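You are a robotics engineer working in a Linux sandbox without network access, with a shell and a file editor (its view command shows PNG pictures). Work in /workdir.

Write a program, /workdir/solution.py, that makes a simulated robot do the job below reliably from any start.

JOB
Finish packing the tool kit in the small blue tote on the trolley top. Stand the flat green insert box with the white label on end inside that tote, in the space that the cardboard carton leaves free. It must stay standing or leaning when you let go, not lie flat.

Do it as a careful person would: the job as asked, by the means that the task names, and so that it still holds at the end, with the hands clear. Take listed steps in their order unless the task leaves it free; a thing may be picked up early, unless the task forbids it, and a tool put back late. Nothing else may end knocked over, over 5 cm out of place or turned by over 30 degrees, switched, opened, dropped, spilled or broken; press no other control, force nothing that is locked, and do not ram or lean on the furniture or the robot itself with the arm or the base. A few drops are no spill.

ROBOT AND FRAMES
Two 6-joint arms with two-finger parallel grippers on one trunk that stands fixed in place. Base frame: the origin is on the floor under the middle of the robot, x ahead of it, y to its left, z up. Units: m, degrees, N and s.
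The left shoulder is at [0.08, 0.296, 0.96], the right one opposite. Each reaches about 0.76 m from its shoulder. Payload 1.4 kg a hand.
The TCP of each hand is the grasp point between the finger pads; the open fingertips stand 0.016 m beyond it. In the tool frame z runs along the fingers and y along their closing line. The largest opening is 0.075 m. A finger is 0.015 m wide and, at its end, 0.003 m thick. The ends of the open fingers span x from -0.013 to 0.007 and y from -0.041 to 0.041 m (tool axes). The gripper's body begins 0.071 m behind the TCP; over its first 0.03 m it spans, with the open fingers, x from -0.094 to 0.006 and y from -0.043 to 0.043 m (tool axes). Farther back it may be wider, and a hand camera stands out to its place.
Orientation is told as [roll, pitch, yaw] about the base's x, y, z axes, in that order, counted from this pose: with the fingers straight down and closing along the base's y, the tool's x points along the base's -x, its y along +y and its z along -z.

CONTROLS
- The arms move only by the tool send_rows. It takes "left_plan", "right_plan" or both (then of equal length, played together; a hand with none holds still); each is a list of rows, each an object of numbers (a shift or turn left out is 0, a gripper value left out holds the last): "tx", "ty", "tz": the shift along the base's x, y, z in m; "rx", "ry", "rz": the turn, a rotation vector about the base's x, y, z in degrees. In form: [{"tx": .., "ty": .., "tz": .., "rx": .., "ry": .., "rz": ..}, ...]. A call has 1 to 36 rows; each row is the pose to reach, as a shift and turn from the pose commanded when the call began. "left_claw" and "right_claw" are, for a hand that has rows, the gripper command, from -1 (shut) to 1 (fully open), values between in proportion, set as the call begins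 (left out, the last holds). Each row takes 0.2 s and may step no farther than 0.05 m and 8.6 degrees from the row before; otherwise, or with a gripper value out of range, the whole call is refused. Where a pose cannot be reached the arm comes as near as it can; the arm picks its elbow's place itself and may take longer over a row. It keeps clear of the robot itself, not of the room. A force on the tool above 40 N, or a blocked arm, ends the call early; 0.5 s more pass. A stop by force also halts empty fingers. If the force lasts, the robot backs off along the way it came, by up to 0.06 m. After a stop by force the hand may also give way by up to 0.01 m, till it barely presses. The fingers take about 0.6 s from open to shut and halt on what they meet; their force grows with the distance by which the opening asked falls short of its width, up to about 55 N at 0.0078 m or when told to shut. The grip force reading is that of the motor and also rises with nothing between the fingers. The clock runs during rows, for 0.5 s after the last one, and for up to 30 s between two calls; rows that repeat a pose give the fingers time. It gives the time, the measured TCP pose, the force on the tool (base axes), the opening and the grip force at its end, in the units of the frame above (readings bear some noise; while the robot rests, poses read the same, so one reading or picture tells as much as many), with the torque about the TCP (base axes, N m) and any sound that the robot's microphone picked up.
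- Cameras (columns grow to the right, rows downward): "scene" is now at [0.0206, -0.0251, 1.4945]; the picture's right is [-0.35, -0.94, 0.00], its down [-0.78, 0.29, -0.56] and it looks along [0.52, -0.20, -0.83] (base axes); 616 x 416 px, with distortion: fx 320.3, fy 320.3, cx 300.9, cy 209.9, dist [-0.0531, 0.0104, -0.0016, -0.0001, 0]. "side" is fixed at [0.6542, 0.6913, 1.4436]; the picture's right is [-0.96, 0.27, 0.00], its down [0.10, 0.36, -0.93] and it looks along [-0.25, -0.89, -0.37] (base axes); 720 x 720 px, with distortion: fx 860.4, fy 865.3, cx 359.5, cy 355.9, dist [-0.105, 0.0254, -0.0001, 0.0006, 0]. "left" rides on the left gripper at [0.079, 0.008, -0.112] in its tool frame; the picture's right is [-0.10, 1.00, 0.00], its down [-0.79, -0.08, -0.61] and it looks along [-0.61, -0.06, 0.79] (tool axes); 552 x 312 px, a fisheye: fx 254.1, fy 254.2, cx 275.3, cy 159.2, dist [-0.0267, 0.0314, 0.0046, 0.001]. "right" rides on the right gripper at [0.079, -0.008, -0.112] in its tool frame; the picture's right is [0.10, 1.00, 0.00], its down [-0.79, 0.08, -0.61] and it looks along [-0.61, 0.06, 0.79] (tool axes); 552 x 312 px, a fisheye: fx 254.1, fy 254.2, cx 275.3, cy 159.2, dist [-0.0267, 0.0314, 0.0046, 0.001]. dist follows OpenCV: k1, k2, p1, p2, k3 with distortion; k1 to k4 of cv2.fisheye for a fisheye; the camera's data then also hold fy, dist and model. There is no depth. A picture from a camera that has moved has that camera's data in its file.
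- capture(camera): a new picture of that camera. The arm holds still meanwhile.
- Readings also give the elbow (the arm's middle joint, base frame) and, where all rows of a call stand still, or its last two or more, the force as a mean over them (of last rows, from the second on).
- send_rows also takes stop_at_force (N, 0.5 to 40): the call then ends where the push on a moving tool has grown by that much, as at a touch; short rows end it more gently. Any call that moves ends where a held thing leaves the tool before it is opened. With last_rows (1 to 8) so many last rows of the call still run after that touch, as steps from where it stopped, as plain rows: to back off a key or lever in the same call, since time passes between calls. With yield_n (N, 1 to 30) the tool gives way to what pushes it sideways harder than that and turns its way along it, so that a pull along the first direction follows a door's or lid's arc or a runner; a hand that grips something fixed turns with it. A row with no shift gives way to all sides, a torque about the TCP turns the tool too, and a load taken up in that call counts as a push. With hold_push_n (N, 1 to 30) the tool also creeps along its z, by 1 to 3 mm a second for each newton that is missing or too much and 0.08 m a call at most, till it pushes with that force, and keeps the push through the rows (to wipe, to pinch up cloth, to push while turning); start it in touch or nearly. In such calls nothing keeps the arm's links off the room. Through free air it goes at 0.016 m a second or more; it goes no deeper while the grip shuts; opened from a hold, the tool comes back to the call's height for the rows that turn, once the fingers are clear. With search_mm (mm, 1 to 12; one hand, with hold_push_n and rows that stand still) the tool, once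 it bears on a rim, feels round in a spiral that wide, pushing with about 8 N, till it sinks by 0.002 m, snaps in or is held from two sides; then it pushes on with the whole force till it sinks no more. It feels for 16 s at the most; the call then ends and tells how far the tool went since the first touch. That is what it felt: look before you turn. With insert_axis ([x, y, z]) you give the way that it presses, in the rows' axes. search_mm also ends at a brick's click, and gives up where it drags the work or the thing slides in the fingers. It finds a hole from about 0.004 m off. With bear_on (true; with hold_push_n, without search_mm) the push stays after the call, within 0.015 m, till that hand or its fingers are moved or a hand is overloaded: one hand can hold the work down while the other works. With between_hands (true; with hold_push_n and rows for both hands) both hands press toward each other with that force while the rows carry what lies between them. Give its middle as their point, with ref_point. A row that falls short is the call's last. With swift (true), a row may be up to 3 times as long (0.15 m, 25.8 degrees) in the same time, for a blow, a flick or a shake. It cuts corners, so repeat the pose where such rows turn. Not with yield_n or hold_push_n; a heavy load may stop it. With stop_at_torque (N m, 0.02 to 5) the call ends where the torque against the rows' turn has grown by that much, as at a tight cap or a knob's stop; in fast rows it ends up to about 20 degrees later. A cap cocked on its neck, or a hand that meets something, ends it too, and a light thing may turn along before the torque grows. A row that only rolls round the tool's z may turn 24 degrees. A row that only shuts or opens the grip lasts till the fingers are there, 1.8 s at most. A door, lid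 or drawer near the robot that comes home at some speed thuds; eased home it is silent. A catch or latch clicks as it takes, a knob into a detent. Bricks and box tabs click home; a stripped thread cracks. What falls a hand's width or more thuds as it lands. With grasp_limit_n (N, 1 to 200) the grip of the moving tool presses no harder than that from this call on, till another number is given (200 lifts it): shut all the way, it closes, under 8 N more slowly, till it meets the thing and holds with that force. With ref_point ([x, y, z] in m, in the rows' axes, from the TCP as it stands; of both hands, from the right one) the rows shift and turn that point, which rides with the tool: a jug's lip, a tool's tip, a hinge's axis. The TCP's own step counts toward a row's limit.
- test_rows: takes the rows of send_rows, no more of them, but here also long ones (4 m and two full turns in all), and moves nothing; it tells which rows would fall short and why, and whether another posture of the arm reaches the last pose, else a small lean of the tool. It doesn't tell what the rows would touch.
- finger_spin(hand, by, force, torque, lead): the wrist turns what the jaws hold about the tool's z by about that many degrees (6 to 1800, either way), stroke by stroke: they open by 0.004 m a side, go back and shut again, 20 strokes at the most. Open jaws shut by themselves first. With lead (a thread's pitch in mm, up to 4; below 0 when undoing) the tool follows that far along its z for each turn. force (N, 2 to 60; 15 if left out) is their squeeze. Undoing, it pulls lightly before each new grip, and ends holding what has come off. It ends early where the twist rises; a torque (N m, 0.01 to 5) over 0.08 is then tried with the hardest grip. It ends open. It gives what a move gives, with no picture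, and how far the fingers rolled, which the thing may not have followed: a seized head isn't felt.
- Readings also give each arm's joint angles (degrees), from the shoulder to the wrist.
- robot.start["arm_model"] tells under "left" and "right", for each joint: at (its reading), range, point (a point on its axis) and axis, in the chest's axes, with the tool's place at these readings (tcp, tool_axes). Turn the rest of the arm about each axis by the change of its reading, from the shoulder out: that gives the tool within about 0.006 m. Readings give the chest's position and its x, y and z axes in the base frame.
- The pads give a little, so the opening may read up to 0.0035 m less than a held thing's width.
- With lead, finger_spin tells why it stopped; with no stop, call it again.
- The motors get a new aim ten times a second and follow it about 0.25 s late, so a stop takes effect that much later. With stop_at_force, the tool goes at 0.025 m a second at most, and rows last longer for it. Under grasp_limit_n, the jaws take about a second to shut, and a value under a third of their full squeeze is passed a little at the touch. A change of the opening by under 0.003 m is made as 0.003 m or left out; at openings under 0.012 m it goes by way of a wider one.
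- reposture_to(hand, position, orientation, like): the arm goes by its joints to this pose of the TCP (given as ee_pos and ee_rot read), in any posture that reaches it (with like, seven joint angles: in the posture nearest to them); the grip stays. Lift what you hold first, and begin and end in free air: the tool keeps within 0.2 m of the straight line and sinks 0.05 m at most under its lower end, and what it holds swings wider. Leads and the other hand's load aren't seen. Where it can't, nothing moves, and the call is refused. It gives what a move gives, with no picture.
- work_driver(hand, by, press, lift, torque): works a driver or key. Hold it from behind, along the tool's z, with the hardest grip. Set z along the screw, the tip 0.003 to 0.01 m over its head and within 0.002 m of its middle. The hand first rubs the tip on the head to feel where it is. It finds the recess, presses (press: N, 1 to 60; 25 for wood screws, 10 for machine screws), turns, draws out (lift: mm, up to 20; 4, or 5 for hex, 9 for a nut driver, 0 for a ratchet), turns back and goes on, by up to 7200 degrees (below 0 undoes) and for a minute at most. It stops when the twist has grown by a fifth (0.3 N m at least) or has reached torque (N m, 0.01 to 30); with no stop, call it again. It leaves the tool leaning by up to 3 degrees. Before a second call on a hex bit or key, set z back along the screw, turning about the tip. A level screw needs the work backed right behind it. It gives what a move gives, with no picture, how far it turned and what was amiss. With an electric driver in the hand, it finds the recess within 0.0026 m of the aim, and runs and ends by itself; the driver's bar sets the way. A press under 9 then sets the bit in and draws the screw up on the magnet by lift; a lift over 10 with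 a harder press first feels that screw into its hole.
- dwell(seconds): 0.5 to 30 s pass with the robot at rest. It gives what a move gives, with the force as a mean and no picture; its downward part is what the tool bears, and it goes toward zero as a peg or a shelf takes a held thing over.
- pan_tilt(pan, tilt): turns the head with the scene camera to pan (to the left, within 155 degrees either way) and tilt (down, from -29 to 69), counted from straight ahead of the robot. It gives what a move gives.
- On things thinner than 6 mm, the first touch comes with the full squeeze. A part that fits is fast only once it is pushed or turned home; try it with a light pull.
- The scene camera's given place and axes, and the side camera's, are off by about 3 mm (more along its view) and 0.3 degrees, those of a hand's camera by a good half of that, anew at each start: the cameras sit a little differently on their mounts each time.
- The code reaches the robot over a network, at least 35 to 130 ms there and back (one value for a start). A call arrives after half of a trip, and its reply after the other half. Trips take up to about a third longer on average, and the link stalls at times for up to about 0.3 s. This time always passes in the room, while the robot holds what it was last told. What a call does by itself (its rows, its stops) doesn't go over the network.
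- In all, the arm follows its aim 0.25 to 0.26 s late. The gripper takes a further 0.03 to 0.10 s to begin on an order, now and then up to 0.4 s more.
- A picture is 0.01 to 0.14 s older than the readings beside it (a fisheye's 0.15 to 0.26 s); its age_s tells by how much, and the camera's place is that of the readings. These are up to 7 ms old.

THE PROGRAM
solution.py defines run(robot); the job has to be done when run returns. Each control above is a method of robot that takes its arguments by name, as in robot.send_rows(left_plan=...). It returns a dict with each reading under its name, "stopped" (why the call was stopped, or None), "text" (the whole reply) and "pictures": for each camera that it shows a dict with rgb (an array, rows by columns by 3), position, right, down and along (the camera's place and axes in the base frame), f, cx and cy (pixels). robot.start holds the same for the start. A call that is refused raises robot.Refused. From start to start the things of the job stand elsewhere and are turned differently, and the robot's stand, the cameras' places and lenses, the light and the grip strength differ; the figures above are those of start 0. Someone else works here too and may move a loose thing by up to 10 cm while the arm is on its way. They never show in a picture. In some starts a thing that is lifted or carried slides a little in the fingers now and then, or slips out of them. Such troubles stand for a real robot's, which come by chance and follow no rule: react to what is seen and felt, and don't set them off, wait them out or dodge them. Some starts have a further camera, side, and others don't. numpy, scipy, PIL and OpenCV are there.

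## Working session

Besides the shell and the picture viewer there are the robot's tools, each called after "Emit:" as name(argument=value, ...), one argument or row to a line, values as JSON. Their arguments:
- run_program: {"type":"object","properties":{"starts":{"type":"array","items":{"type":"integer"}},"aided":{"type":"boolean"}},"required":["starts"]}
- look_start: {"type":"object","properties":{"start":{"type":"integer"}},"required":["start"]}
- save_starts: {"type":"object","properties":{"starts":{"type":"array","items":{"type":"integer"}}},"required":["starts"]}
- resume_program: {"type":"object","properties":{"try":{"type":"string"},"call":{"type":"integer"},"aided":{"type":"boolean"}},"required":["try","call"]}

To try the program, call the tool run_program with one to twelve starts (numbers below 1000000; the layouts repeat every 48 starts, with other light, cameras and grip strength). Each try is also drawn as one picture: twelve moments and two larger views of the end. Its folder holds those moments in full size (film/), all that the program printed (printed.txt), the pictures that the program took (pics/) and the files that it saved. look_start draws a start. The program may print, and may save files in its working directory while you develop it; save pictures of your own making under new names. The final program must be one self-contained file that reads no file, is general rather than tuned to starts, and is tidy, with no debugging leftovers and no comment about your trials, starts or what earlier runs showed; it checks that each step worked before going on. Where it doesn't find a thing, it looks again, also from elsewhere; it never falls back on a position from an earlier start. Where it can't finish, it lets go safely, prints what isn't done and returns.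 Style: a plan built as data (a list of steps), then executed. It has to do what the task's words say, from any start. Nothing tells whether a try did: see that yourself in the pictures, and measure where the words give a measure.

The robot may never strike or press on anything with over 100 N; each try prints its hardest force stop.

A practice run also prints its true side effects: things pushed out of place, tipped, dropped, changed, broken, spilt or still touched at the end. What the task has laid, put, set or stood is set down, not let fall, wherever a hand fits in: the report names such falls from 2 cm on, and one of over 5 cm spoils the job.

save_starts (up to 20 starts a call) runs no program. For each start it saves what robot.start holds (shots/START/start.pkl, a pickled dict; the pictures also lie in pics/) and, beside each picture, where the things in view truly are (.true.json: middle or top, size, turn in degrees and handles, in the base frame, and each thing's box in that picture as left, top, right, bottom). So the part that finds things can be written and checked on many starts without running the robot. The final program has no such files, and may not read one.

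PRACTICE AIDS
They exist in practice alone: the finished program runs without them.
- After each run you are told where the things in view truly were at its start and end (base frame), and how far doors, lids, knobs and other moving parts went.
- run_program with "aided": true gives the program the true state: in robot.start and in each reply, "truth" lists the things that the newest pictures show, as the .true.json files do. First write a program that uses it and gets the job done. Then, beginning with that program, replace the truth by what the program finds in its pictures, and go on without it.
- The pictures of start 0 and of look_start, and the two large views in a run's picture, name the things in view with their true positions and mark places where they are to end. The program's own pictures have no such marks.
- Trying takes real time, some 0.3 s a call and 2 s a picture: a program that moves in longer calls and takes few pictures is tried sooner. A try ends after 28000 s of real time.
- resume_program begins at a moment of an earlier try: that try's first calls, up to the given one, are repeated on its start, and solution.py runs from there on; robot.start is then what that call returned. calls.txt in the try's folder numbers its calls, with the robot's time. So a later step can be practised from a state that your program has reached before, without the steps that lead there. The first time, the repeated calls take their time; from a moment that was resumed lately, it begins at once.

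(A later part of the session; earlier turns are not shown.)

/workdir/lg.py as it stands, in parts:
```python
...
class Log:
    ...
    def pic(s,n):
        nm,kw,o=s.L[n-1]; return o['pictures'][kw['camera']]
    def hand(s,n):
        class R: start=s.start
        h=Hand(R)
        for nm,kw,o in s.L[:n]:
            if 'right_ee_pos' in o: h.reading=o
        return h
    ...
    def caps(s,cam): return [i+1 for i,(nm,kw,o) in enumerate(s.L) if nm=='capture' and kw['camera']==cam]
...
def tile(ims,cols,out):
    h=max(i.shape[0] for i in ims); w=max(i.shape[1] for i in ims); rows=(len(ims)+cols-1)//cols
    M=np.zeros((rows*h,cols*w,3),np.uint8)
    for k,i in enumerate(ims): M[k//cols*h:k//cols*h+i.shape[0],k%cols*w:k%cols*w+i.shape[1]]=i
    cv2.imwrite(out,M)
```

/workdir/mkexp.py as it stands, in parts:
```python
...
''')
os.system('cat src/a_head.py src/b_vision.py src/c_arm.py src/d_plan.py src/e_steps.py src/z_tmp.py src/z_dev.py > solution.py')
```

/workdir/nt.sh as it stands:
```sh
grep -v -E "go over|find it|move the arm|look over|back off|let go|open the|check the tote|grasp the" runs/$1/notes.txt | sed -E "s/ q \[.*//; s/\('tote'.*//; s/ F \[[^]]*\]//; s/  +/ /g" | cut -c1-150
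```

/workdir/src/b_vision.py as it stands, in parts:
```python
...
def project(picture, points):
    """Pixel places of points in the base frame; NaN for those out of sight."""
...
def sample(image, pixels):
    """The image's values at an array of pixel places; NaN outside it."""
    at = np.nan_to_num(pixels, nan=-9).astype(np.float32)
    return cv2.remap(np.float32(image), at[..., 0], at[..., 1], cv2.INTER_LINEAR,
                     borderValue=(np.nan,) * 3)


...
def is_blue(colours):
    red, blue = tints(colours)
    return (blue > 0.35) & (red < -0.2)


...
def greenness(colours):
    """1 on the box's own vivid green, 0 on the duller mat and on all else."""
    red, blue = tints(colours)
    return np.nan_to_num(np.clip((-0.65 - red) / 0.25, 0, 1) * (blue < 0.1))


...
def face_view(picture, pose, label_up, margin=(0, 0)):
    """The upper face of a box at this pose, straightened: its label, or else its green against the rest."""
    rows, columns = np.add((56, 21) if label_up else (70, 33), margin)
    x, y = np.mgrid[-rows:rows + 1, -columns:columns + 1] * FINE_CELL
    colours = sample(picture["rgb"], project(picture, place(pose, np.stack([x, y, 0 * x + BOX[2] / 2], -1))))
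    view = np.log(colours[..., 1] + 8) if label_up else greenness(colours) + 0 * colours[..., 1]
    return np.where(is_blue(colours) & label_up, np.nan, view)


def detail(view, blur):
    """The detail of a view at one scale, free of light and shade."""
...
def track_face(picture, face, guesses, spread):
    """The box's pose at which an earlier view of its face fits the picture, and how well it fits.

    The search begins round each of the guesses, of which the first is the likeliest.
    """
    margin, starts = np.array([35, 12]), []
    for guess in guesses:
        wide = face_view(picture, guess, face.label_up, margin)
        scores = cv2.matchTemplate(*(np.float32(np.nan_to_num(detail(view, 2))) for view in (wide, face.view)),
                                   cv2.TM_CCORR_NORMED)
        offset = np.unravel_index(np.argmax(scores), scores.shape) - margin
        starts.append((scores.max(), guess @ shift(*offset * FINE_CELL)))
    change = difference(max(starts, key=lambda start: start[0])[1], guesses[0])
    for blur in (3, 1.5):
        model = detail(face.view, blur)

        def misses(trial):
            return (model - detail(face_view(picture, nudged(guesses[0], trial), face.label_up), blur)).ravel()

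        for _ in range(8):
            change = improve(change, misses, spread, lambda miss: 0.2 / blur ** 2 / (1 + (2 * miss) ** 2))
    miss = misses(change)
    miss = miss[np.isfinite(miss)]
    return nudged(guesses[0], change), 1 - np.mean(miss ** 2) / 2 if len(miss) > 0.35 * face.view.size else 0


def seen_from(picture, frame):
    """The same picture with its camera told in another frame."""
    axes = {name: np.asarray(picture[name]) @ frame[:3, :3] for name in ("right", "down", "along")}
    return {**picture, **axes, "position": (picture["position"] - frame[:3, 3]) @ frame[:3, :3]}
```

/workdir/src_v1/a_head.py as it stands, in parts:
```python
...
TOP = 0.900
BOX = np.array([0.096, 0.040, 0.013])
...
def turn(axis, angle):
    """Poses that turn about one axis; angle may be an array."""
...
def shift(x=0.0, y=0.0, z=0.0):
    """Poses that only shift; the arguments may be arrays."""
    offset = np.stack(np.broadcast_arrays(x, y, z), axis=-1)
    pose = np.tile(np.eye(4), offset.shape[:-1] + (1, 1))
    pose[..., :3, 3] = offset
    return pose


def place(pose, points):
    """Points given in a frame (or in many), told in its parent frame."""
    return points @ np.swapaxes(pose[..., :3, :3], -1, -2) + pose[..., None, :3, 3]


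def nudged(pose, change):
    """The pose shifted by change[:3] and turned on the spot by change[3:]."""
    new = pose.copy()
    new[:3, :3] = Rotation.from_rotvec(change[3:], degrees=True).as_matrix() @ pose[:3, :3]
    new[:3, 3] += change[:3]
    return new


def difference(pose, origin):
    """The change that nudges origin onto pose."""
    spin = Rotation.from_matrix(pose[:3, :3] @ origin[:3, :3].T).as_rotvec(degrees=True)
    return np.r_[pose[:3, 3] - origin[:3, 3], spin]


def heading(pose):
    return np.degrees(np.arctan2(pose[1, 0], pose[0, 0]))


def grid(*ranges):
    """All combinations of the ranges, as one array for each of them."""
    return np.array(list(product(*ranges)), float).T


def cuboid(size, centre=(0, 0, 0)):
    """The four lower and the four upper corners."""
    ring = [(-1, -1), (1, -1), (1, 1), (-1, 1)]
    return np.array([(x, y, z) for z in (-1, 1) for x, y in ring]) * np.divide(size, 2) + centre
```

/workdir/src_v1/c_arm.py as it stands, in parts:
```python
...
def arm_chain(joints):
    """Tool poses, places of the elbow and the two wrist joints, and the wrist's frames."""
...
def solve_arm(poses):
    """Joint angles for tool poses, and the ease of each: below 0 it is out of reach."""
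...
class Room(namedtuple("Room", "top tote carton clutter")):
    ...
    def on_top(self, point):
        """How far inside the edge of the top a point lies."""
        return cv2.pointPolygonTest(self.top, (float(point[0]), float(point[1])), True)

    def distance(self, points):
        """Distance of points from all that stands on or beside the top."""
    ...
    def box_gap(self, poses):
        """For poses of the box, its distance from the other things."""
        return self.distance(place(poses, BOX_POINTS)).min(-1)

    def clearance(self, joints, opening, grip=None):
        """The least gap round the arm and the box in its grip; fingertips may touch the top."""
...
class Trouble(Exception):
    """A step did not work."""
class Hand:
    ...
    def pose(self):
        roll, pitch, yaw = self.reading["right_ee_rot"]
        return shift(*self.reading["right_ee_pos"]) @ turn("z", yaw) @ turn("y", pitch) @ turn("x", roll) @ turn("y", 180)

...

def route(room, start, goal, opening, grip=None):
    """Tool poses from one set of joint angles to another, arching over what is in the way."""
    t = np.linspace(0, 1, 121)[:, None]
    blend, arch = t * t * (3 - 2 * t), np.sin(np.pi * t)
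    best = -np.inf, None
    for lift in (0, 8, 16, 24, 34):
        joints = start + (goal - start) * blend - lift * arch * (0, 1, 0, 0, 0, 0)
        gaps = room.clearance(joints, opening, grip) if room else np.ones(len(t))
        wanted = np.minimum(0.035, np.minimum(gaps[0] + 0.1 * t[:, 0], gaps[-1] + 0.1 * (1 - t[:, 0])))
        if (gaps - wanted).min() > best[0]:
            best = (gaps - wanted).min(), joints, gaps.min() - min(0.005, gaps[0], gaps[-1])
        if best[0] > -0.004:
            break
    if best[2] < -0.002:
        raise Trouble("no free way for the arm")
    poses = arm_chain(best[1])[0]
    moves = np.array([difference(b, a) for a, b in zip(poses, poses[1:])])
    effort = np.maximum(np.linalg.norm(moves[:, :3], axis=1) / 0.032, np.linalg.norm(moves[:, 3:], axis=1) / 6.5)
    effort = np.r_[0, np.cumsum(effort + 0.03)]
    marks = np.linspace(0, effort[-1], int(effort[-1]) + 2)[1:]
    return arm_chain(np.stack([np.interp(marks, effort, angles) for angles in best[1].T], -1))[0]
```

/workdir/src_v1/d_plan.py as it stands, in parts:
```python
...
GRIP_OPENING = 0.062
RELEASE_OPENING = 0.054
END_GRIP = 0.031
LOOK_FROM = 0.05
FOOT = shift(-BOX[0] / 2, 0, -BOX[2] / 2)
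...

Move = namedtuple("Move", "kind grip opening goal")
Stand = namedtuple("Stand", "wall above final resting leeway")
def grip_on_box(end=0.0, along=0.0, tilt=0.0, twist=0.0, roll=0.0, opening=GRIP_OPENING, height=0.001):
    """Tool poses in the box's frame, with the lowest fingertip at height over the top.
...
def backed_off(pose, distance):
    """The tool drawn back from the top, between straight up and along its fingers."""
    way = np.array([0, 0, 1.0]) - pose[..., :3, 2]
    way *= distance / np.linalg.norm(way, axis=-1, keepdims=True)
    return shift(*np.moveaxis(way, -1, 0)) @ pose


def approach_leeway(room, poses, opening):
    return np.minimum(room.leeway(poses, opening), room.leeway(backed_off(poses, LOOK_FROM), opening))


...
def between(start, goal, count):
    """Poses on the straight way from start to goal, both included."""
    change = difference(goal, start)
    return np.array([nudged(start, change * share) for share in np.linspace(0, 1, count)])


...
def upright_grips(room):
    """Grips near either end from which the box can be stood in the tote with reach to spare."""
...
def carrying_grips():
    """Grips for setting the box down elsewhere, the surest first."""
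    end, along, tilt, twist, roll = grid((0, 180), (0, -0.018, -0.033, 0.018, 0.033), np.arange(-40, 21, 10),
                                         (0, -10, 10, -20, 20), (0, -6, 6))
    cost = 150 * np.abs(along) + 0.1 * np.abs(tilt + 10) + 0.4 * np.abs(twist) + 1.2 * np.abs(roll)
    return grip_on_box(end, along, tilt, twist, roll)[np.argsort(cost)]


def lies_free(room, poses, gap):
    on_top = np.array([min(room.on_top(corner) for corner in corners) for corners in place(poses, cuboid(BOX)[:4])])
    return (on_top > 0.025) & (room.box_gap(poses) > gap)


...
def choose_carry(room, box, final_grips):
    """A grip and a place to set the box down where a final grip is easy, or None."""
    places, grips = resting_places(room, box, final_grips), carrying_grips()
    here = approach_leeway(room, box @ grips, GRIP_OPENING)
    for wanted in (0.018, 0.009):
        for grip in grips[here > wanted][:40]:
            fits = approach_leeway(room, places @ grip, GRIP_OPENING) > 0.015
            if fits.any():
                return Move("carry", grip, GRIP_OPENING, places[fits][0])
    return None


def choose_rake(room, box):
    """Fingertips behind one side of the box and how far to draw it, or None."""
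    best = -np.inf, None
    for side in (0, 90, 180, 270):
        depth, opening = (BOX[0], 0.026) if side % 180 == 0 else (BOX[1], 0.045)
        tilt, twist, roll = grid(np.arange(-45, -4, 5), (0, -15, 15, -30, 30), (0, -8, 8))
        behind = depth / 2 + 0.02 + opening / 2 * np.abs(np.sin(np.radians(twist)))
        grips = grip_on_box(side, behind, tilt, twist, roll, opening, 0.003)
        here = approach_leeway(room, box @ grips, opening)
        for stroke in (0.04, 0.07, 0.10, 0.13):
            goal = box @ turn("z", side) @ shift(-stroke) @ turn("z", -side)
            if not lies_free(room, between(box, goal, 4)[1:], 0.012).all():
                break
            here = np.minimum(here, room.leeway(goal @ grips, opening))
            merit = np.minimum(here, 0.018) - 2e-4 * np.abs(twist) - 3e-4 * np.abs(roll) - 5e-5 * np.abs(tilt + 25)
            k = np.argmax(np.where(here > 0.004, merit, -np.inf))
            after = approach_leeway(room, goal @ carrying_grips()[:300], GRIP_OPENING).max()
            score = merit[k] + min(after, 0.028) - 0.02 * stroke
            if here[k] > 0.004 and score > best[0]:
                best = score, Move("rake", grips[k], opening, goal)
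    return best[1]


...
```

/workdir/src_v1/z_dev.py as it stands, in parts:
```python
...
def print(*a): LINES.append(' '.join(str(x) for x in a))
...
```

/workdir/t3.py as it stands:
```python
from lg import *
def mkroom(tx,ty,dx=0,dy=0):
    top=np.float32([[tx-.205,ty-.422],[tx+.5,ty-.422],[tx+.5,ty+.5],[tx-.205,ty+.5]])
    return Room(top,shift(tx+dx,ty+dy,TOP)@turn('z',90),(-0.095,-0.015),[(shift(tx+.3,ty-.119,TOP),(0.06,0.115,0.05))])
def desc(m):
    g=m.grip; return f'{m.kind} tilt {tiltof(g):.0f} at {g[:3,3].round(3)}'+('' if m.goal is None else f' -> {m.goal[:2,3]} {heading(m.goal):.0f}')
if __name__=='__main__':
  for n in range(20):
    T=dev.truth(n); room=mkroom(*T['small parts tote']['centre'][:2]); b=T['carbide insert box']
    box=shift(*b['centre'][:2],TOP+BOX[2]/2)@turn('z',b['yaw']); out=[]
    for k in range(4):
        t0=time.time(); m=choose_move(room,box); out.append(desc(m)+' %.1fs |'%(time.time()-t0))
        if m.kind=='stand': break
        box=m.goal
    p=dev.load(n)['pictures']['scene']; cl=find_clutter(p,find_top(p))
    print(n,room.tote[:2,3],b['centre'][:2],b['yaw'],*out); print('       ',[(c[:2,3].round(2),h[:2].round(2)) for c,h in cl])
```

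```bash
cd /workdir && python - <<'EOF'
s=open('src/b_vision.py').read()
s=s.replace('''    view = np.log(colours[..., 1] + 8) if label_up else greenness(colours) + 0 * colours[..., 1]
    return np.where(is_blue(colours) & label_up, np.nan, view)
''','''    view = np.log(colours[..., 1] + 8) if label_up else greenness(colours)
    hidden = np.isnan(colours[..., 1]) | (is_blue(colours) & label_up)
    return np.where(cv2.dilate(np.uint8(hidden), np.ones((7, 7))), np.nan, view)
''')
s=s.replace('''    for blur in (3, 1.5):
        model = detail(face.view, blur)

        def misses(trial):
            return (model - detail(face_view(picture, nudged(guesses[0], trial), face.label_up), blur)).ravel()

''','''    for blur in (3, 1.5):

        def misses(trial):
            view = face_view(picture, nudged(guesses[0], trial), face.label_up)
            return (detail(face.view + 0 * view, blur) - detail(view + 0 * face.view, blur)).ravel()

''')
open('src/b_vision.py','w').write(s)
EOF
python t10.py 011_start2 011_start8 | cut -c1-190 | head -50
```

```text
011_start2
6 sight 1.00 | -0.079>0.16 18 sight 1.00 | 0.934>0.95 0.727>0.80 
     27 held 0.775>0.84 [-1.3  1.6  0.8  0.5 -0.3  0.3] 0.0391 0.1s 37 sight 1.00 | 0.975>0.97 0.976>0.97 
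     48 held 0.971>0.96 [ 0.1 -1.5 -0.8 -0.1  0.1  0.2] 0.0394 0.1s 
     50 held 0.965>0.94 [-0.5  0.9  0.7 -0.4  0.2 -0. ] 0.0394 0.1s 
     57 held 0.963>0.94 [-0.5 -0.8  0.5 -0.2  0.4 -0. ] 0.0394 0.1s 
     60 held 0.514>0.86 [ 1.3  1.  -1.7 -0.   4.8 -0.4] 0.0394 0.1s 74 sight 1.00 | 0.972>0.97 0.975>0.97 
     81 held 0.971>0.96 [-0.8  0.  -0.1 -0.2  0.1  0.4] 0.0394 0.1s 
     83 held 0.963>0.94 [-0.2  0.9  0.2 -0.4  0.4 -0. ] 0.0394 0.1s 
     87 held 0.961>0.93 [ 0.2 -0.2  0.3  0.1 -0.   0. ] 0.0394 0.1s 
     89 held 0.642>0.89 [ 0.4  0.3 -2.5 -0.   4.   0.1] 0.0394 0.1s 104 sight 1.00 | 0.971>0.96 0.976>0.97 0.973>0.97 
     121 held 0.969>0.95 [-0.3 -2.8 -0.6 -0.2  0.2 -1. ] 0.0396 0.1s 
     123 held 0.962>0.93 [-0.6  1.   0.4  0.1  0.2  0.1] 0.0396 0.1s 
     127 held 0.962>0.93 [ 0.3 -0.  -0.2 -0.4 -0.1 -0.1] 0.0396 0.1s 
     130 held 0.489>0.81 [-0.2  0.7 -1.3  0.1  2.6  0.7] 0.0396 0.1s 144 sight 1.00 | 0.972>0.96 0.974>0.97 
     151 held 0.972>0.96 [-1.  -0.6 -0.1 -0.1 -0.3  0.5] 0.0396 0.1s 
     153 held 0.966>0.95 [-0.1  1.   0.8  0.  -0.3  0.1] 0.0396 0.1s 
     157 held 0.968>0.95 [-0.1 -0.  -0.2  0.1  0.4  0. ] 0.0396 0.1s 
     159 held 0.79>0.91 [ 1.2 -0.5 -0.1 -0.2  1.1  0. ] 0.0396 0.1s 
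011_start8
6 sight 1.00 | 0.413>0.90 19 sight 0.98 | 0.425>0.92 32 sight 1.00 | 0.325>0.91 44 sight 1.00 | 0.241>0.84 57 sight 0.97 | 0.824>0.86 0.743>0.79 0.793>0.81 0.765>0.82 
     80 held 0.078>0.07 [27.4 -1.3  0.8  0.8 30.1 -0.7] 0.0406 0.1s 93 sight 1.00 | 0.954>0.95 0.959>0.96 
     104 held 0.946>0.93 [-0.5 -0.8  0.2  0.7 -0.2 -0.1] 0.0394 0.1s 114 sight 0.78 | 0.932>0.93 0.924>0.92 0.939>0.94 0.936>0.94 
     134 held 0.928>0.93 [ 0.1 -0.6 -1.9  0.4  5.1 -1.6] 0.0397 0.1s 
     136 held 0.924>0.93 [-0.7  0.4 -0.5 -0.4  4.8 -0.1] 0.0397 0.1s 
     139 held 0.921>0.93 [ 0.2 -0.4 -0.4 -0.2  0.3 -0.1] 0.0397 0.1s 
     142 held 0.923>0.93 [-0.  -0.1  0.4  0.1 -0.5  0.1] 0.0397 0.1s 
```

```bash
cd /workdir && sh nt.sh 011_start8 | sed -n '/^ 57 sight/,$p' | head -60; cat > t9.py <<'EOF'
from lg import *
L=Log('011_start8'); c=[n for n in L.caps('right') if 57<=n<=80]; print(c)
tile([dev.big(L.pic(n),1) for n in (c[0],c[-2],c[-1],114)],2,'pics/m.png')
EOF
python t9.py
```

```text
 57 sight 0.984 [ 0.0008 -0.0041 -0.0157 -0.1872 2.7658 0.5723]
 59 miss 0.824 [0.0063 0.0016 0.0172] [ 0.0009 -0.0038 -0.0121 -0.3418 3.1415 0.2964]
 65 miss 0.743 [0.0039 0.0043 0.0023] [-0.0033 -0.0029 -0.0096 0.0487 4.1453 0.2041]
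 71 miss 0.793 [0.0044 0.0014 0.0013] [ 0.0012 -0.0012 -0.0108 -0.2343 3.5098 0.3841]
 77 miss 0.765 [0.0016 0.0005 0.0007] [ 0.0027 -0.0005 -0.0116 -0.3935 3.4355 0.4735]
77 bring the fingers down: t 89.0 [0.6343, -0.3687, 0.9079] [1.1, -36.5, 16.2] w 0.0621 0.0
 [80 right] ('box', [0.669, -0.353, 0.919], 24.0, 2, [0.911, 0.927]) 
 80 held 0.078 [ 0.0035 -0.0022 -0.0029 -1.0643 1.0368 -0.0825] [-0.0394 0.0052 0.0101]
 80 held 0.074 [ -0.0015 0.0001 -0.015 -1.0694 -16.9092 -0.232 ] [-0.0355 0.0012 0.0083]
 80 held 0.051 [ 0.0138 -0.0009 -0.0011 0.8694 13.6701 -0.9884] [-0.0367 0.0019 0.0103]
 80 held 0.018 [ -0.0124 0.0006 -0.0196 0.3992 -25.7853 1.1543] [-0.043 0.002 0.0062]
 80 held 0.025 [ 0.0246 -0.0018 0.0033 1.6132 28.3866 -0.043 ] [-0.0381 0.0024 0.0127]
Trouble: could not lift it: the box has turned in the fingers
 [81 scene] ('box', [0.669, -0.352, 0.915], 24.0, 2, [0.907, 0.923]) 
 [83 side] ('box', [0.668, -0.353, 0.916], 24.0, 2, [0.907, 0.924]) 
83 rise out of the tote: t 93.6 [0.6309, -0.3672, 0.9228] [1.7, -34.9, 15.6] w 0.0406 15.9
84 carry the box to a free place: t 97.5 [0.5311, -0.3627, 0.926] [0.0, -40.3, 10.2] w 0.0406 15.7
86 set it down: t 100.2 [0.5294, -0.3626, 0.9058] [0.7, -40.0, 9.7] w 0.0406 16.2
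 [91 scene] ('box', [0.572, -0.352, 0.906], 17.0, 0, [0.9, 0.913]) 
 91 MOVE carry [ 0.5742 -0.3466 0.9065] 17.369 [-0.008 0. 0.0119] [ 0.5 0. -0.866] [ 0.42 -0.295]
 93 sight 1.0 [ 0.0002 -0.0051 -0.0088 -1.351 4.7266 -0.0636]
 95 miss 0.954 [0.0076 0.0044 0.0195] [ 0.0003 -0.0022 -0.0091 -1.1796 5.1021 -0.0522]
 101 miss 0.959 [0.0014 0.0006 0.0015] [ 0.0002 -0.0016 -0.0067 -0.9417 4.9847 0.1003]
101 bring the fingers down: t 118.6 [0.5692, -0.3505, 0.9107] [0.4, -25.2, 17.0] w 0.0618 0.1
 [104 right] ('box', [0.563, -0.349, 0.916], 17.0, 2, [0.907, 0.924]) 
 104 held 0.946 [-0.0007 -0.0009 0.0004 0.5693 -0.2787 -0.0168] [-0.0074 0.0002 0.0104]
104 lift it: t 122.9 [0.5604, -0.3483, 0.9208] [1.6, -23.1, 16.6] w 0.0394 15.6
105 carry the box to a free place: t 126.9 [0.4212, -0.2876, 0.9277] [-0.5, -29.7, -59.4] w 0.0394 16.0
107 set it down: t 129.0 [0.4146, -0.2888, 0.914] [0.5, -30.1, -60.3] w 0.0394 15.8
 [112 scene] ('box', [0.417, -0.29, 0.906], -60.0, 0, [0.9, 0.913]) 
 112 MOVE stand [ 0.4201 -0.2856 0.9065] 120.345 [0.0362 0. 0.0126] [-0.3256 0. -0.9455] False
 114 sight 0.781 [-0.0011 -0.0112 -0.0072 9.6326 7.2851 0.9484]
 116 miss 0.932 [0.0038 0.0013 0.0323] [-0.0041 -0.0084 -0.0155 10.3039 7.0448 0.137 ]
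 122 miss 0.924 [0.0005 0.0003 0.0047] [-0.0027 -0.0067 -0.015 8.687 6.3876 0.3122]
 128 miss 0.939 [0. 0.0003 0.0038] [-0.0025 -0.0072 -0.0145 7.8757 6.5311 0.2562]
 131 miss 0.936 [0.0002 0.0001 0.004 ] [-0.003 -0.0072 -0.0175 7.5329 6.3882 0.3029]
131 bring the fingers down: t 154.2 [0.4011, -0.2644, 0.9114] [1.7, 8.9, 121.1] w 0.0626 0.7
 [134 right] ('box', [0.409, -0.295, 0.906], -60.0, 0, [0.9, 0.913]) 
 134 held 0.928 [ 0.0001 -0.0004 -0.0018 -1.0497 3.9505 -2.0604] [ 0.0342 -0.0002 0.0172]
134 lift it: t 158.7 [0.3941, -0.2695, 0.914] [3.9, 9.0, 120.6] w 0.0397 16.1
 134 stand 270.0 0.01 [ 0.04 -0.039] 77.5
 [136 right] ('box', [0.544, -0.025, 1.048], 172.0, 78, [1.0, 1.097]) 
 136 held 0.924 [-0.001 0.0005 -0.0002 -0.3661 2.9363 -0.0735] [ 0.0322 -0.0004 0.0189]
136 tip it upright over the tote: t 165.1 [0.5501, -0.0318, 1.0745] [1.4, -66.7, -2.2] w 0.0397 15.9
 137 check tote 0.446 [ 0.0001 0.0005 -0. -0.0004 -0.0002 0.2252] None
 137 stand 270.0 0.009 [ 0.035 -0.039] 77.5
 [139 right] ('box', [0.566, -0.032, 1.043], 168.0, 78, [0.994, 1.092]) 
 139 held 0.921 [ 0.0001 -0.0003 -0.0003 -0.4879 -0.3787 -0.1249] [ 0.0324 -0. 0.0184]
 139 tote 0.388 [-0.0135 0.0079 0.0027 -1.8278 10.3836 -1.974 ]
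139 dip its foot into the tote: t 166.5 [0.5743, -0.0408, 1.0688] [3.0, -66.4, -5.3] w 0.0397 15.7
 139 stand 270.0 0.009 [ 0.035 -0.039] 77.5
 [142 right] ('box', [0.572, -0.033, 1.011], 169.0, 77, [0.962, 1.06]) 
 142 held 0.923 [-0.0001 -0.0001 0.0005 0.5227 -0.5006 0.1663] [ 0.0326 -0.0001 0.0186]
 142 tote 0.853 [-0.0026 -0.0143 -0.0077 -1.835 2.6671 -1.675 ]
142 lower it further: t 168.8 [0.5795, -0.0414, 1.0374] [3.0, -65.3, -5.2] w 0.0397 15.9
 142 stand 270.0 0.009 [ 0.035 -0.039] 77.5
 149 down [ 0.0363 -0.0412 0.0065] 78.257
 [150 right] ('box', [0.581, -0.049, 0.953], 174.0, 74, [0.905, 1.002]) 
150 set its foot on the floor: t 179.9 [0.5886, -0.0544, 0.98] [-0.7, -63.0, -3.1] w 0.0397 15.8
151 let it lean on the wall: t 181.5 [0.5886, -0.0533, 0.98] [-0.7, -63.0, -3.0] w 0.0536 0.1
[57, 59, 65, 71, 77, 80]
```

View /workdir/pics/m.png

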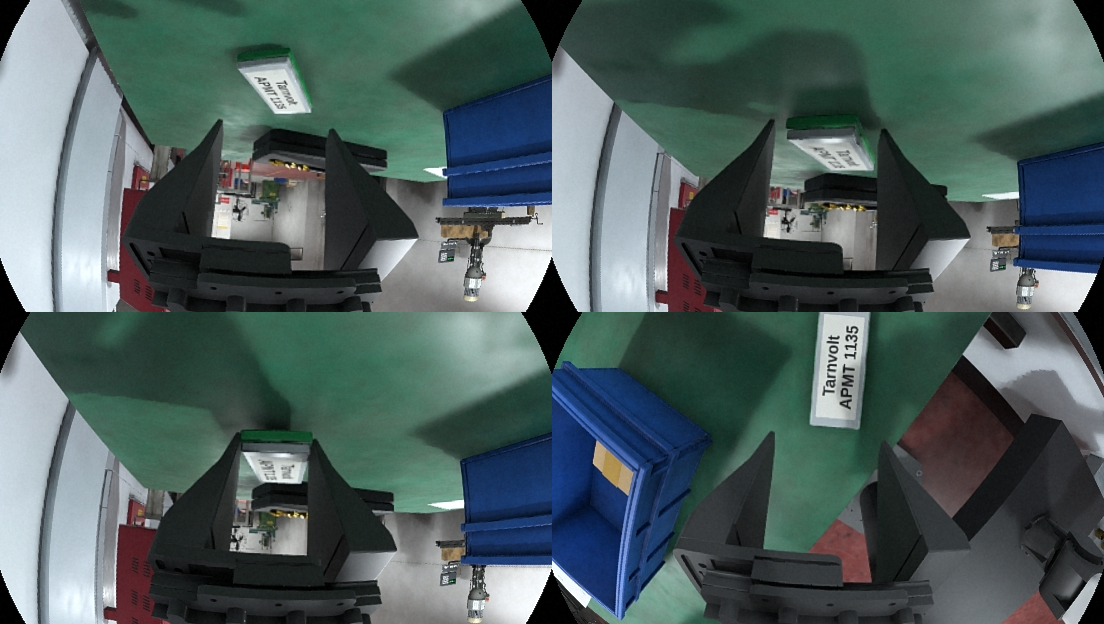

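```bash
cd /workdir && python - <<'EOF'
s=open('src/c_arm.py').read()
a=s.index('def route(')
s=s[:a]+'''def route(room, start, goal, opening, grip=None):
    """Tool poses from one set of joint angles to another, arching over or round what is in the way."""
    t = np.linspace(0, 1, 121)[:, None]
    blend, arch = t * t * (3 - 2 * t), np.sin(np.pi * t)
    best = -np.inf, None
    for swing, lift in sorted(product((0, -8, -16), (0, 8, 16, 24, 34)), key=lambda way: way[1] - 2 * way[0]):
        joints = start + (goal - start) * blend + arch * (swing, -lift, 0, 0, 0, 0)
        gaps = room.clearance(joints, opening, grip) if room else np.ones(len(t))
        wanted = np.minimum(0.035, np.minimum(gaps[0] + 0.1 * t[:, 0], gaps[-1] + 0.1 * (1 - t[:, 0])))
        if (gaps - wanted).min() > best[0]:
            best = (gaps - wanted).min(), joints, gaps.min() - min(0.003, gaps[0], gaps[-1])
        if best[0] > -0.004:
            break
    if best[2] < -0.003:
        raise Trouble("no free way for the arm")
    poses = arm_chain(best[1])[0]
    moves = np.array([difference(b, a) for a, b in zip(poses, poses[1:])])
    stride = 0.032 if grip is None else 0.02
    effort = np.maximum(np.linalg.norm(moves[:, :3], axis=1) / stride, np.linalg.norm(moves[:, 3:], axis=1) / 6.5)
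    effort = np.r_[0, np.cumsum(effort + 0.03)]
    marks = np.linspace(0, effort[-1], int(effort[-1]) + 2)[1:]
    return arm_chain(np.stack([np.interp(marks, effort, angles) for angles in best[1].T], -1))[0]


'''
open('src/c_arm.py','w').write(s)

s=open('src/d_plan.py').read()
s=s.replace('''RELEASE_OPENING = 0.054
''','''RELEASE_OPENING = 0.054
DRAG_OPENING = 0.014
''')
s=s.replace('"Move", "kind grip opening goal"','"Move", "kind box grip opening goal"')
s=s.replace('''    """The tool drawn back from the top, between straight up and along its fingers."""
    way = np.array([0, 0, 1.0]) - pose[..., :3, 2]
''','''    """The tool drawn up from the top and a little toward its camera, which then sees the whole box."""
    way = pose[..., :3, 0] * (0.4, 0.4, 0) + (0, 0, 1)
''')
s=s.replace('Move("carry", grip,','Move("carry", box, grip,')
a=s.index('def choose_rake(')
s=s[:a]+'''def choose_drag(room, box):
    """Fingertips on the box and a place to drag it to where it is easier to take, or None."""
    way, stroke = grid(np.radians(np.arange(0, 360, 22.5)), (0.04, 0.07, 0.10))
    goals = shift(stroke * np.cos(way), stroke * np.sin(way)) @ box
    ways = np.array([between(box, goal, 5) for goal in goals])
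    free = (room.box_gap(ways).min(1) > min(room.box_gap(box), 0.015) - 0.002) & lies_free(room, goals, 0.015)
    later = carrying_grips()[:250]
    merit = [min(approach_leeway(room, goal @ later, GRIP_OPENING).max(), 0.028) for goal in goals[free]]
    end, along, tilt, roll = grid(np.arange(0, 360, 15), (0, -0.018, 0.018, -0.034, 0.034),
                                  np.arange(-40, 1, 8), (0, -12, 12, -24, 24))
    grips = shift(along) @ grip_on_box(end, 0, tilt, 0, roll, DRAG_OPENING, BOX[2] + 0.004)
    cost = 0.2 * np.abs(along) + 2e-4 * np.abs(roll) + 1e-4 * np.abs(tilt + 16)
    here = approach_leeway(room, box @ grips, DRAG_OPENING)
    for poses in ways[free][np.argsort(0.05 * stroke[free] - merit)]:
        leeway = np.minimum(here, room.leeway(poses[1:, None] @ grips, DRAG_OPENING).min(0))
        if leeway.max() > 0.004:
            best = np.argmax(np.where(leeway > 0.004, np.minimum(leeway, 0.02) - cost, -np.inf))
            return Move("drag", box, grips[best], DRAG_OPENING, poses[-1])
    return None


def choose_move(room, box):
    """Stand the box in the tote if it lies right for that, else bring it to lie better."""
    grips = upright_grips(room)
    leeway = approach_leeway(room, box @ grips, GRIP_OPENING)
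    if leeway.max() > 0.012:
        grip = grips[np.argmax(np.minimum(leeway, 0.018))]
        end_for_end = turn("z", 0 if grip[0, 3] > 0 else 180)
        return Move("stand", box @ end_for_end, end_for_end @ grip, GRIP_OPENING, None)
    move = choose_carry(room, box, grips) or choose_drag(room, box)
    if move is None:
        raise Trouble("the box lies out of reach")
    return move


'''
open('src/d_plan.py','w').write(s)
EOF
cat > t11.py <<'EOF'
from t3 import *
rng=np.random.default_rng(int(sys.argv[1])); from collections import Counter
C=Counter()
for i in range(int(sys.argv[2])):
    tx,ty=rng.choice([.5,.55,.6]),rng.choice([-.031,-.081]); room=mkroom(tx,ty)
    while True:
        box=shift(rng.uniform(.36,.77),rng.uniform(-.5,-.12),TOP+BOX[2]/2)@turn('z',rng.uniform(0,180))
        if min(room.on_top(c) for c in place(box,cuboid(BOX))[:4])>0.0 and room.box_gap(box)>0.002 and np.abs(place(np.linalg.inv(room.tote),box[None,:3,3])[0,0])>0.1: break
    b0=box; out=[]; t0=time.time()
    for k in range(5):
        try: m=choose_move(room,box)
        except Trouble as e: out.append('FAIL'); break
        out.append(m.kind)
        if m.kind=='stand': break
        box=m.goal
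    C[' '.join(out)]+=1
    if out[-1]!='stand' or len(out)>3: print(tx,ty,b0[:2,3],'%.0f'%heading(b0),'gap %.3f'%room.box_gap(b0),out,'%.1fs'%(time.time()-t0))
print(C)
EOF
python t3.py | grep -v "^   " | cut -c1-170; (python t11.py 0 60 > o1.txt &  python t11.py 1 60 > o2.txt; wait); cat o1.txt o2.txt
```

```text
0 [ 0.55  -0.031] [0.477, -0.297] 14.0 carry tilt -10 at [-0.003  0.     0.011] -> [ 0.42  -0.245] 75 0.6s | stand tilt 19 at [ 0.036 -0.     0.013] 0.3s |
1 [ 0.5   -0.081] [0.607, -0.263] 176.0 carry tilt 30 at [0.008 0.001 0.012] -> [ 0.37 -0.27] 120 0.7s | stand tilt 19 at [0.036 0.    0.013] 0.4s |
2 [ 0.6   -0.031] [0.585, -0.386] 178.0 carry tilt 30 at [ 0.008 -0.     0.012] -> [ 0.47 -0.37] 105 0.3s | stand tilt 16 at [0.035 0.    0.012] 0.2s |
3 [ 0.5   -0.031] [0.488, -0.259] 130.0 carry tilt 20 at [ 0.005 -0.     0.012] -> [ 0.395 -0.27 ] 120 0.7s | stand tilt 19 at [0.036 0.    0.013] 0.3s |
4 [ 0.5   -0.081] [0.48, -0.365] 34.0 carry tilt -10 at [-0.003  0.     0.011] -> [ 0.37 -0.32] 60 0.6s | stand tilt 19 at [ 0.036 -0.     0.013] 0.3s |
5 [ 0.55  -0.031] [0.626, -0.259] -104.0 carry tilt 37 at [ 0.009 -0.005  0.015] -> [ 0.42  -0.245] -105 0.5s | stand tilt 19 at [0.036 0.    0.013] 0.3s |
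6 [ 0.55  -0.031] [0.593, -0.221] 143.0 carry tilt 38 at [-0.008  0.004  0.011] -> [ 0.42 -0.27] 120 0.5s | stand tilt 19 at [0.036 0.    0.013] 0.2s |
7 [ 0.6   -0.081] [0.482, -0.243] 155.0 carry tilt 40 at [ 0.01  -0.     0.011] -> [ 0.47  -0.245] 120 0.4s | stand tilt 19 at [0.036 0.    0.013] 0.2s |
8 [ 0.55  -0.081] [0.666, -0.35] 37.0 carry tilt -38 at [-0.043  0.004  0.011] -> [ 0.42 -0.27] 75 0.5s | stand tilt 19 at [ 0.036 -0.     0.013] 0.3s |
9 [ 0.55  -0.031] [0.6, -0.366] 48.0 carry tilt -38 at [0.008 0.004 0.011] -> [ 0.42  -0.245] 75 0.5s | stand tilt 19 at [ 0.036 -0.     0.013] 0.3s |
10 [ 0.55  -0.081] [0.46, -0.315] -62.0 stand tilt 19 at [ 0.036 -0.     0.013] 0.3s |
11 [ 0.5   -0.031] [0.528, -0.18] -178.0 drag tilt 31 at [0.007 0.007 0.027] -> [ 0.5127 -0.217 ] -178 1.0s | carry tilt 20 at [ 0.005 -0.     0.012] -> [ 0.42  -0.245] -
12 [ 0.5   -0.031] [0.597, -0.222] -129.0 carry tilt 40 at [ 0.01  -0.     0.011] -> [ 0.42  -0.245] -105 0.6s | stand tilt 19 at [0.036 0.    0.013] 0.3s |
13 [ 0.55  -0.081] [0.499, -0.389] -121.0 carry tilt 20 at [-0.013 -0.001  0.012] -> [ 0.42 -0.27] -105 0.5s | stand tilt 19 at [0.036 0.    0.013] 0.3s |
14 [ 0.55  -0.031] [0.549, -0.353] 14.0 carry tilt -20 at [-0.005  0.     0.012] -> [ 0.42  -0.245] 75 0.5s | stand tilt 19 at [ 0.036 -0.     0.013] 0.3s |
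15 [ 0.6   -0.031] [0.504, -0.27] -42.0 carry tilt -20 at [-0.005  0.     0.012] -> [ 0.47  -0.245] -60 0.3s | stand tilt 16 at [ 0.035 -0.     0.012] 0.2s |
16 [ 0.5   -0.081] [0.473, -0.294] -90.0 carry tilt 10 at [ 0.003 -0.002  0.015] -> [ 0.37 -0.27] -105 0.6s | stand tilt 19 at [0.036 0.    0.013] 0.3s |
17 [ 0.55  -0.031] [0.668, -0.201] 115.0 drag tilt 4 at [0.001 0.011 0.029] -> [ 0.5973 -0.2717] 115 0.5s | carry tilt 38 at [-0.008  0.004  0.011] -> [ 0.42 -0.27] 120 0
18 [ 0.55  -0.081] [0.467, -0.277] 131.0 carry tilt 10 at [ 0.003 -0.     0.011] -> [ 0.42 -0.27] 120 0.5s | stand tilt 19 at [0.036 0.    0.013] 0.3s |
19 [ 0.6   -0.081] [0.575, -0.402] 131.0 carry tilt 30 at [ 0.008 -0.     0.012] -> [ 0.47 -0.37] 105 0.4s | stand tilt 19 at [0.036 0.    0.013] 0.2s |
0.55 -0.031 [ 0.7247 -0.1451] 64 gap 0.027 ['FAIL'] 0.6s
0.6 -0.081 [ 0.7386 -0.3989] 97 gap 0.079 ['FAIL'] 0.6s
0.6 -0.081 [ 0.7532 -0.3596] 99 gap 0.073 ['FAIL'] 0.6s
0.5 -0.081 [ 0.7078 -0.4447] 73 gap 0.032 ['FAIL'] 0.8s
0.6 -0.031 [ 0.7611 -0.2758] 58 gap 0.036 ['FAIL'] 0.5s
0.55 -0.031 [ 0.7222 -0.2001] 100 gap 0.040 ['FAIL'] 0.7s
0.55 -0.081 [ 0.7387 -0.4422] 106 gap 0.034 ['FAIL'] 0.5s
0.6 -0.081 [ 0.7295 -0.3701] 43 gap 0.072 ['FAIL'] 0.7s
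Counter({'carry stand': 34, 'drag carry stand': 11, 'FAIL': 8, 'stand': 6, 'drag stand': 1})
0.55 -0.081 [ 0.7497 -0.4452] 171 gap 0.055 ['FAIL'] 0.7s
0.6 -0.031 [ 0.7577 -0.3039] 21 gap 0.045 ['FAIL'] 0.5s
0.55 -0.031 [ 0.7106 -0.1727] 158 gap 0.027 ['FAIL'] 0.8s
0.6 -0.031 [ 0.7368 -0.1858] 159 gap 0.029 ['FAIL'] 0.5s
0.6 -0.081 [ 0.7584 -0.2056] 142 gap 0.031 ['FAIL'] 0.5s
0.5 -0.031 [ 0.7458 -0.4235] 178 gap 0.033 ['FAIL'] 0.7s
0.55 -0.031 [ 0.7584 -0.3915] 135 gap 0.038 ['FAIL'] 0.6s
0.6 -0.031 [ 0.7696 -0.4004] 153 gap 0.038 ['FAIL'] 0.4s
0.6 -0.031 [ 0.7482 -0.3672] 136 gap 0.063 ['FAIL'] 0.5s
0.55 -0.081 [ 0.7342 -0.3042] 55 gap 0.012 ['FAIL'] 0.7s
Counter({'carry stand': 39, 'FAIL': 10, 'drag carry stand': 6, 'stand': 5})
```

```bash
cd /workdir && python - <<'EOF'
s=open('src/d_plan.py').read()
s=s.replace('''np.arange(-40, 1, 8), (0, -12, 12, -24, 24))''','''np.arange(-45, 1, 9), (0, -12, 12, -24, 24, -40, 40, -55, 55))''')
s=s.replace('''    here = approach_leeway(room, box @ grips, DRAG_OPENING)
    for poses in ways[free][np.argsort(0.05 * stroke[free] - merit)]:
        leeway = np.minimum(here, room.leeway(poses[1:, None] @ grips, DRAG_OPENING).min(0))
        if leeway.max() > 0.004:
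''','''    here = approach_leeway(room, box @ grips, DRAG_OPENING)
    grips, cost, here = grips[here > 0.004], cost[here > 0.004], here[here > 0.004]
    for poses in ways[free][np.argsort(0.05 * stroke[free] - merit)]:
        leeway = np.minimum(here, room.leeway(poses[1:, None] @ grips, DRAG_OPENING).min(0))
        if np.any(leeway > 0.004):
''')
open('src/d_plan.py','w').write(s)
EOF
(python t11.py 0 60 > o1.txt &  python t11.py 1 60 > o2.txt; wait); cat o1.txt o2.txt
```

```text
0.6 -0.081 [ 0.7386 -0.3989] 97 gap 0.079 ['drag', 'drag', 'carry', 'stand'] 1.5s
0.6 -0.081 [ 0.7532 -0.3596] 99 gap 0.073 ['drag', 'drag', 'carry', 'stand'] 1.5s
0.5 -0.081 [ 0.7078 -0.4447] 73 gap 0.032 ['drag', 'drag', 'carry', 'stand'] 2.0s
0.55 -0.031 [ 0.7222 -0.2001] 100 gap 0.040 ['drag', 'drag', 'carry', 'stand'] 1.8s
Counter({'carry stand': 34, 'drag carry stand': 15, 'stand': 6, 'drag drag carry stand': 4, 'drag stand': 1})
0.6 -0.081 [ 0.7584 -0.2056] 142 gap 0.031 ['FAIL'] 0.4s
Counter({'carry stand': 39, 'drag carry stand': 15, 'stand': 5, 'FAIL': 1})
```

```bash
cd /workdir && cat > t12.py <<'EOF'
from t3 import *
L=Log('011_start7'); p0=seen_from(L.pic(50),L.hand(50).pose)
mask=np.ones((312,552),np.uint8)
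for poly in ([(120,245),(215,115),(225,245)],[(335,115),(420,240),(330,250)],[(110,240),(430,240),(430,312),(110,312)]): cv2.fillConvexPoly(mask,np.array(poly),0)
yy,xx=np.mgrid[:312,:552]; mask[np.hypot(xx-275,yy-159)>255]=0; mask[:8]=0
def vis(room,J,pts):
    T=arm_chain(J)[0]; p=seen_from(p0,np.linalg.inv(T)); px=project(p,pts); ok=np.nan_to_num(sample(mask,px[None]))[0]>0.5
    ray=pts[:,None]+(p['position']-pts)[:,None]*np.linspace(0.02,1,110)[:,None]
    return ok&(room.distance(ray).min(1)>0.0005)
if __name__=='__main__':
  rng=np.random.default_rng(0)
  rooms=[mkroom(x,y) for x,y in((.5,-.031),(.55,-.081),(.6,-.031),(.6,-.081))]
  def probes(room,kind):
    c=room.tote[:3,3]
    if kind==0: x,y=grid(np.linspace(-.058,.058,5),np.linspace(0.0,.09,4)); return c+np.c_[x,y,0*x+.018]
    x,y=grid(np.linspace(-.03,.18,5),np.linspace(-.17,-.11,3)); x2,y2=grid(np.linspace(.085,.16,3),np.linspace(-.1,.1,4)); x=np.r_[x,x2];y=np.r_[y,y2]; return c+np.c_[x,y,0*x+.013]
  for kind in (0,1):
    out=[]
    for i in range(2500):
        T0=shift(rng.uniform(-.1,.12),rng.uniform(-.2,.15),rng.uniform(.15,.3))@turn('z',30)@turn('y',180-rng.uniform(25,75))@turn('x',rng.uniform(-40,40))@turn('z',rng.uniform(-115,115))
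        sc=[]
        for room in rooms:
            T=shift(*room.tote[:3,3])@T0
            if room.leeway(T[None],.075)[0]<0.012: break
            sc.append(vis(room,solve_arm(T)[0],probes(room,kind)).mean())
            if sc[-1]<.4: break
        else: out.append((np.mean(sc),T0,solve_arm(T)[0]))
    out.sort(key=lambda o:-o[0])
    for s,T,J in out[:5]: print(kind,'%.2f'%s,T[:3,3],T[:3,2],J.round())
EOF
python t12.py
```

```text
0 1.00 [-0.0248 -0.0144  0.2449] [ 0.7393  0.294  -0.6058] [ 28.  23.  61.  43.  95. -93.]
0 1.00 [-0.0229  0.0103  0.2875] [ 0.6101  0.729  -0.3103] [  20.   15.   78.   18.   61. -103.]
0 1.00 [ 0.0202 -0.0009  0.1643] [ 0.7893  0.2422 -0.5642] [ 28.  33.  65.  27.  99. -74.]
0 1.00 [0.0317 0.0214 0.1834] [ 0.4254  0.8512 -0.3073] [  14.   32.   76.    9.   44. -107.]
0 1.00 [-0.0483  0.0555  0.1844] [ 0.6781  0.6648 -0.3134] [  29.   14.  105.  -10.   75. -106.]
1 0.89 [ 0.0358 -0.1376  0.2083] [ 0.8004  0.5397 -0.2609] [   4.   17.   97.   -7.   61. -108.]
1 0.85 [ 0.0487 -0.1782  0.2278] [ 0.7904  0.5304 -0.3066] [  -1.   20.   84.    8.   57. -102.]
1 0.85 [ 0.0783 -0.1849  0.1751] [ 0.7674  0.4043 -0.4976] [  1.  33.  66.  25.  67. -90.]
1 0.78 [ 0.0317 -0.1965  0.1999] [ 0.7509  0.5188 -0.4088] [ -4.  20.  82.  17.  56. -93.]
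1 0.78 [-0.0642 -0.1695  0.1858] [ 0.6128 -0.1059 -0.7831] [  16.   14.   80.   51.  106. -105.]
```

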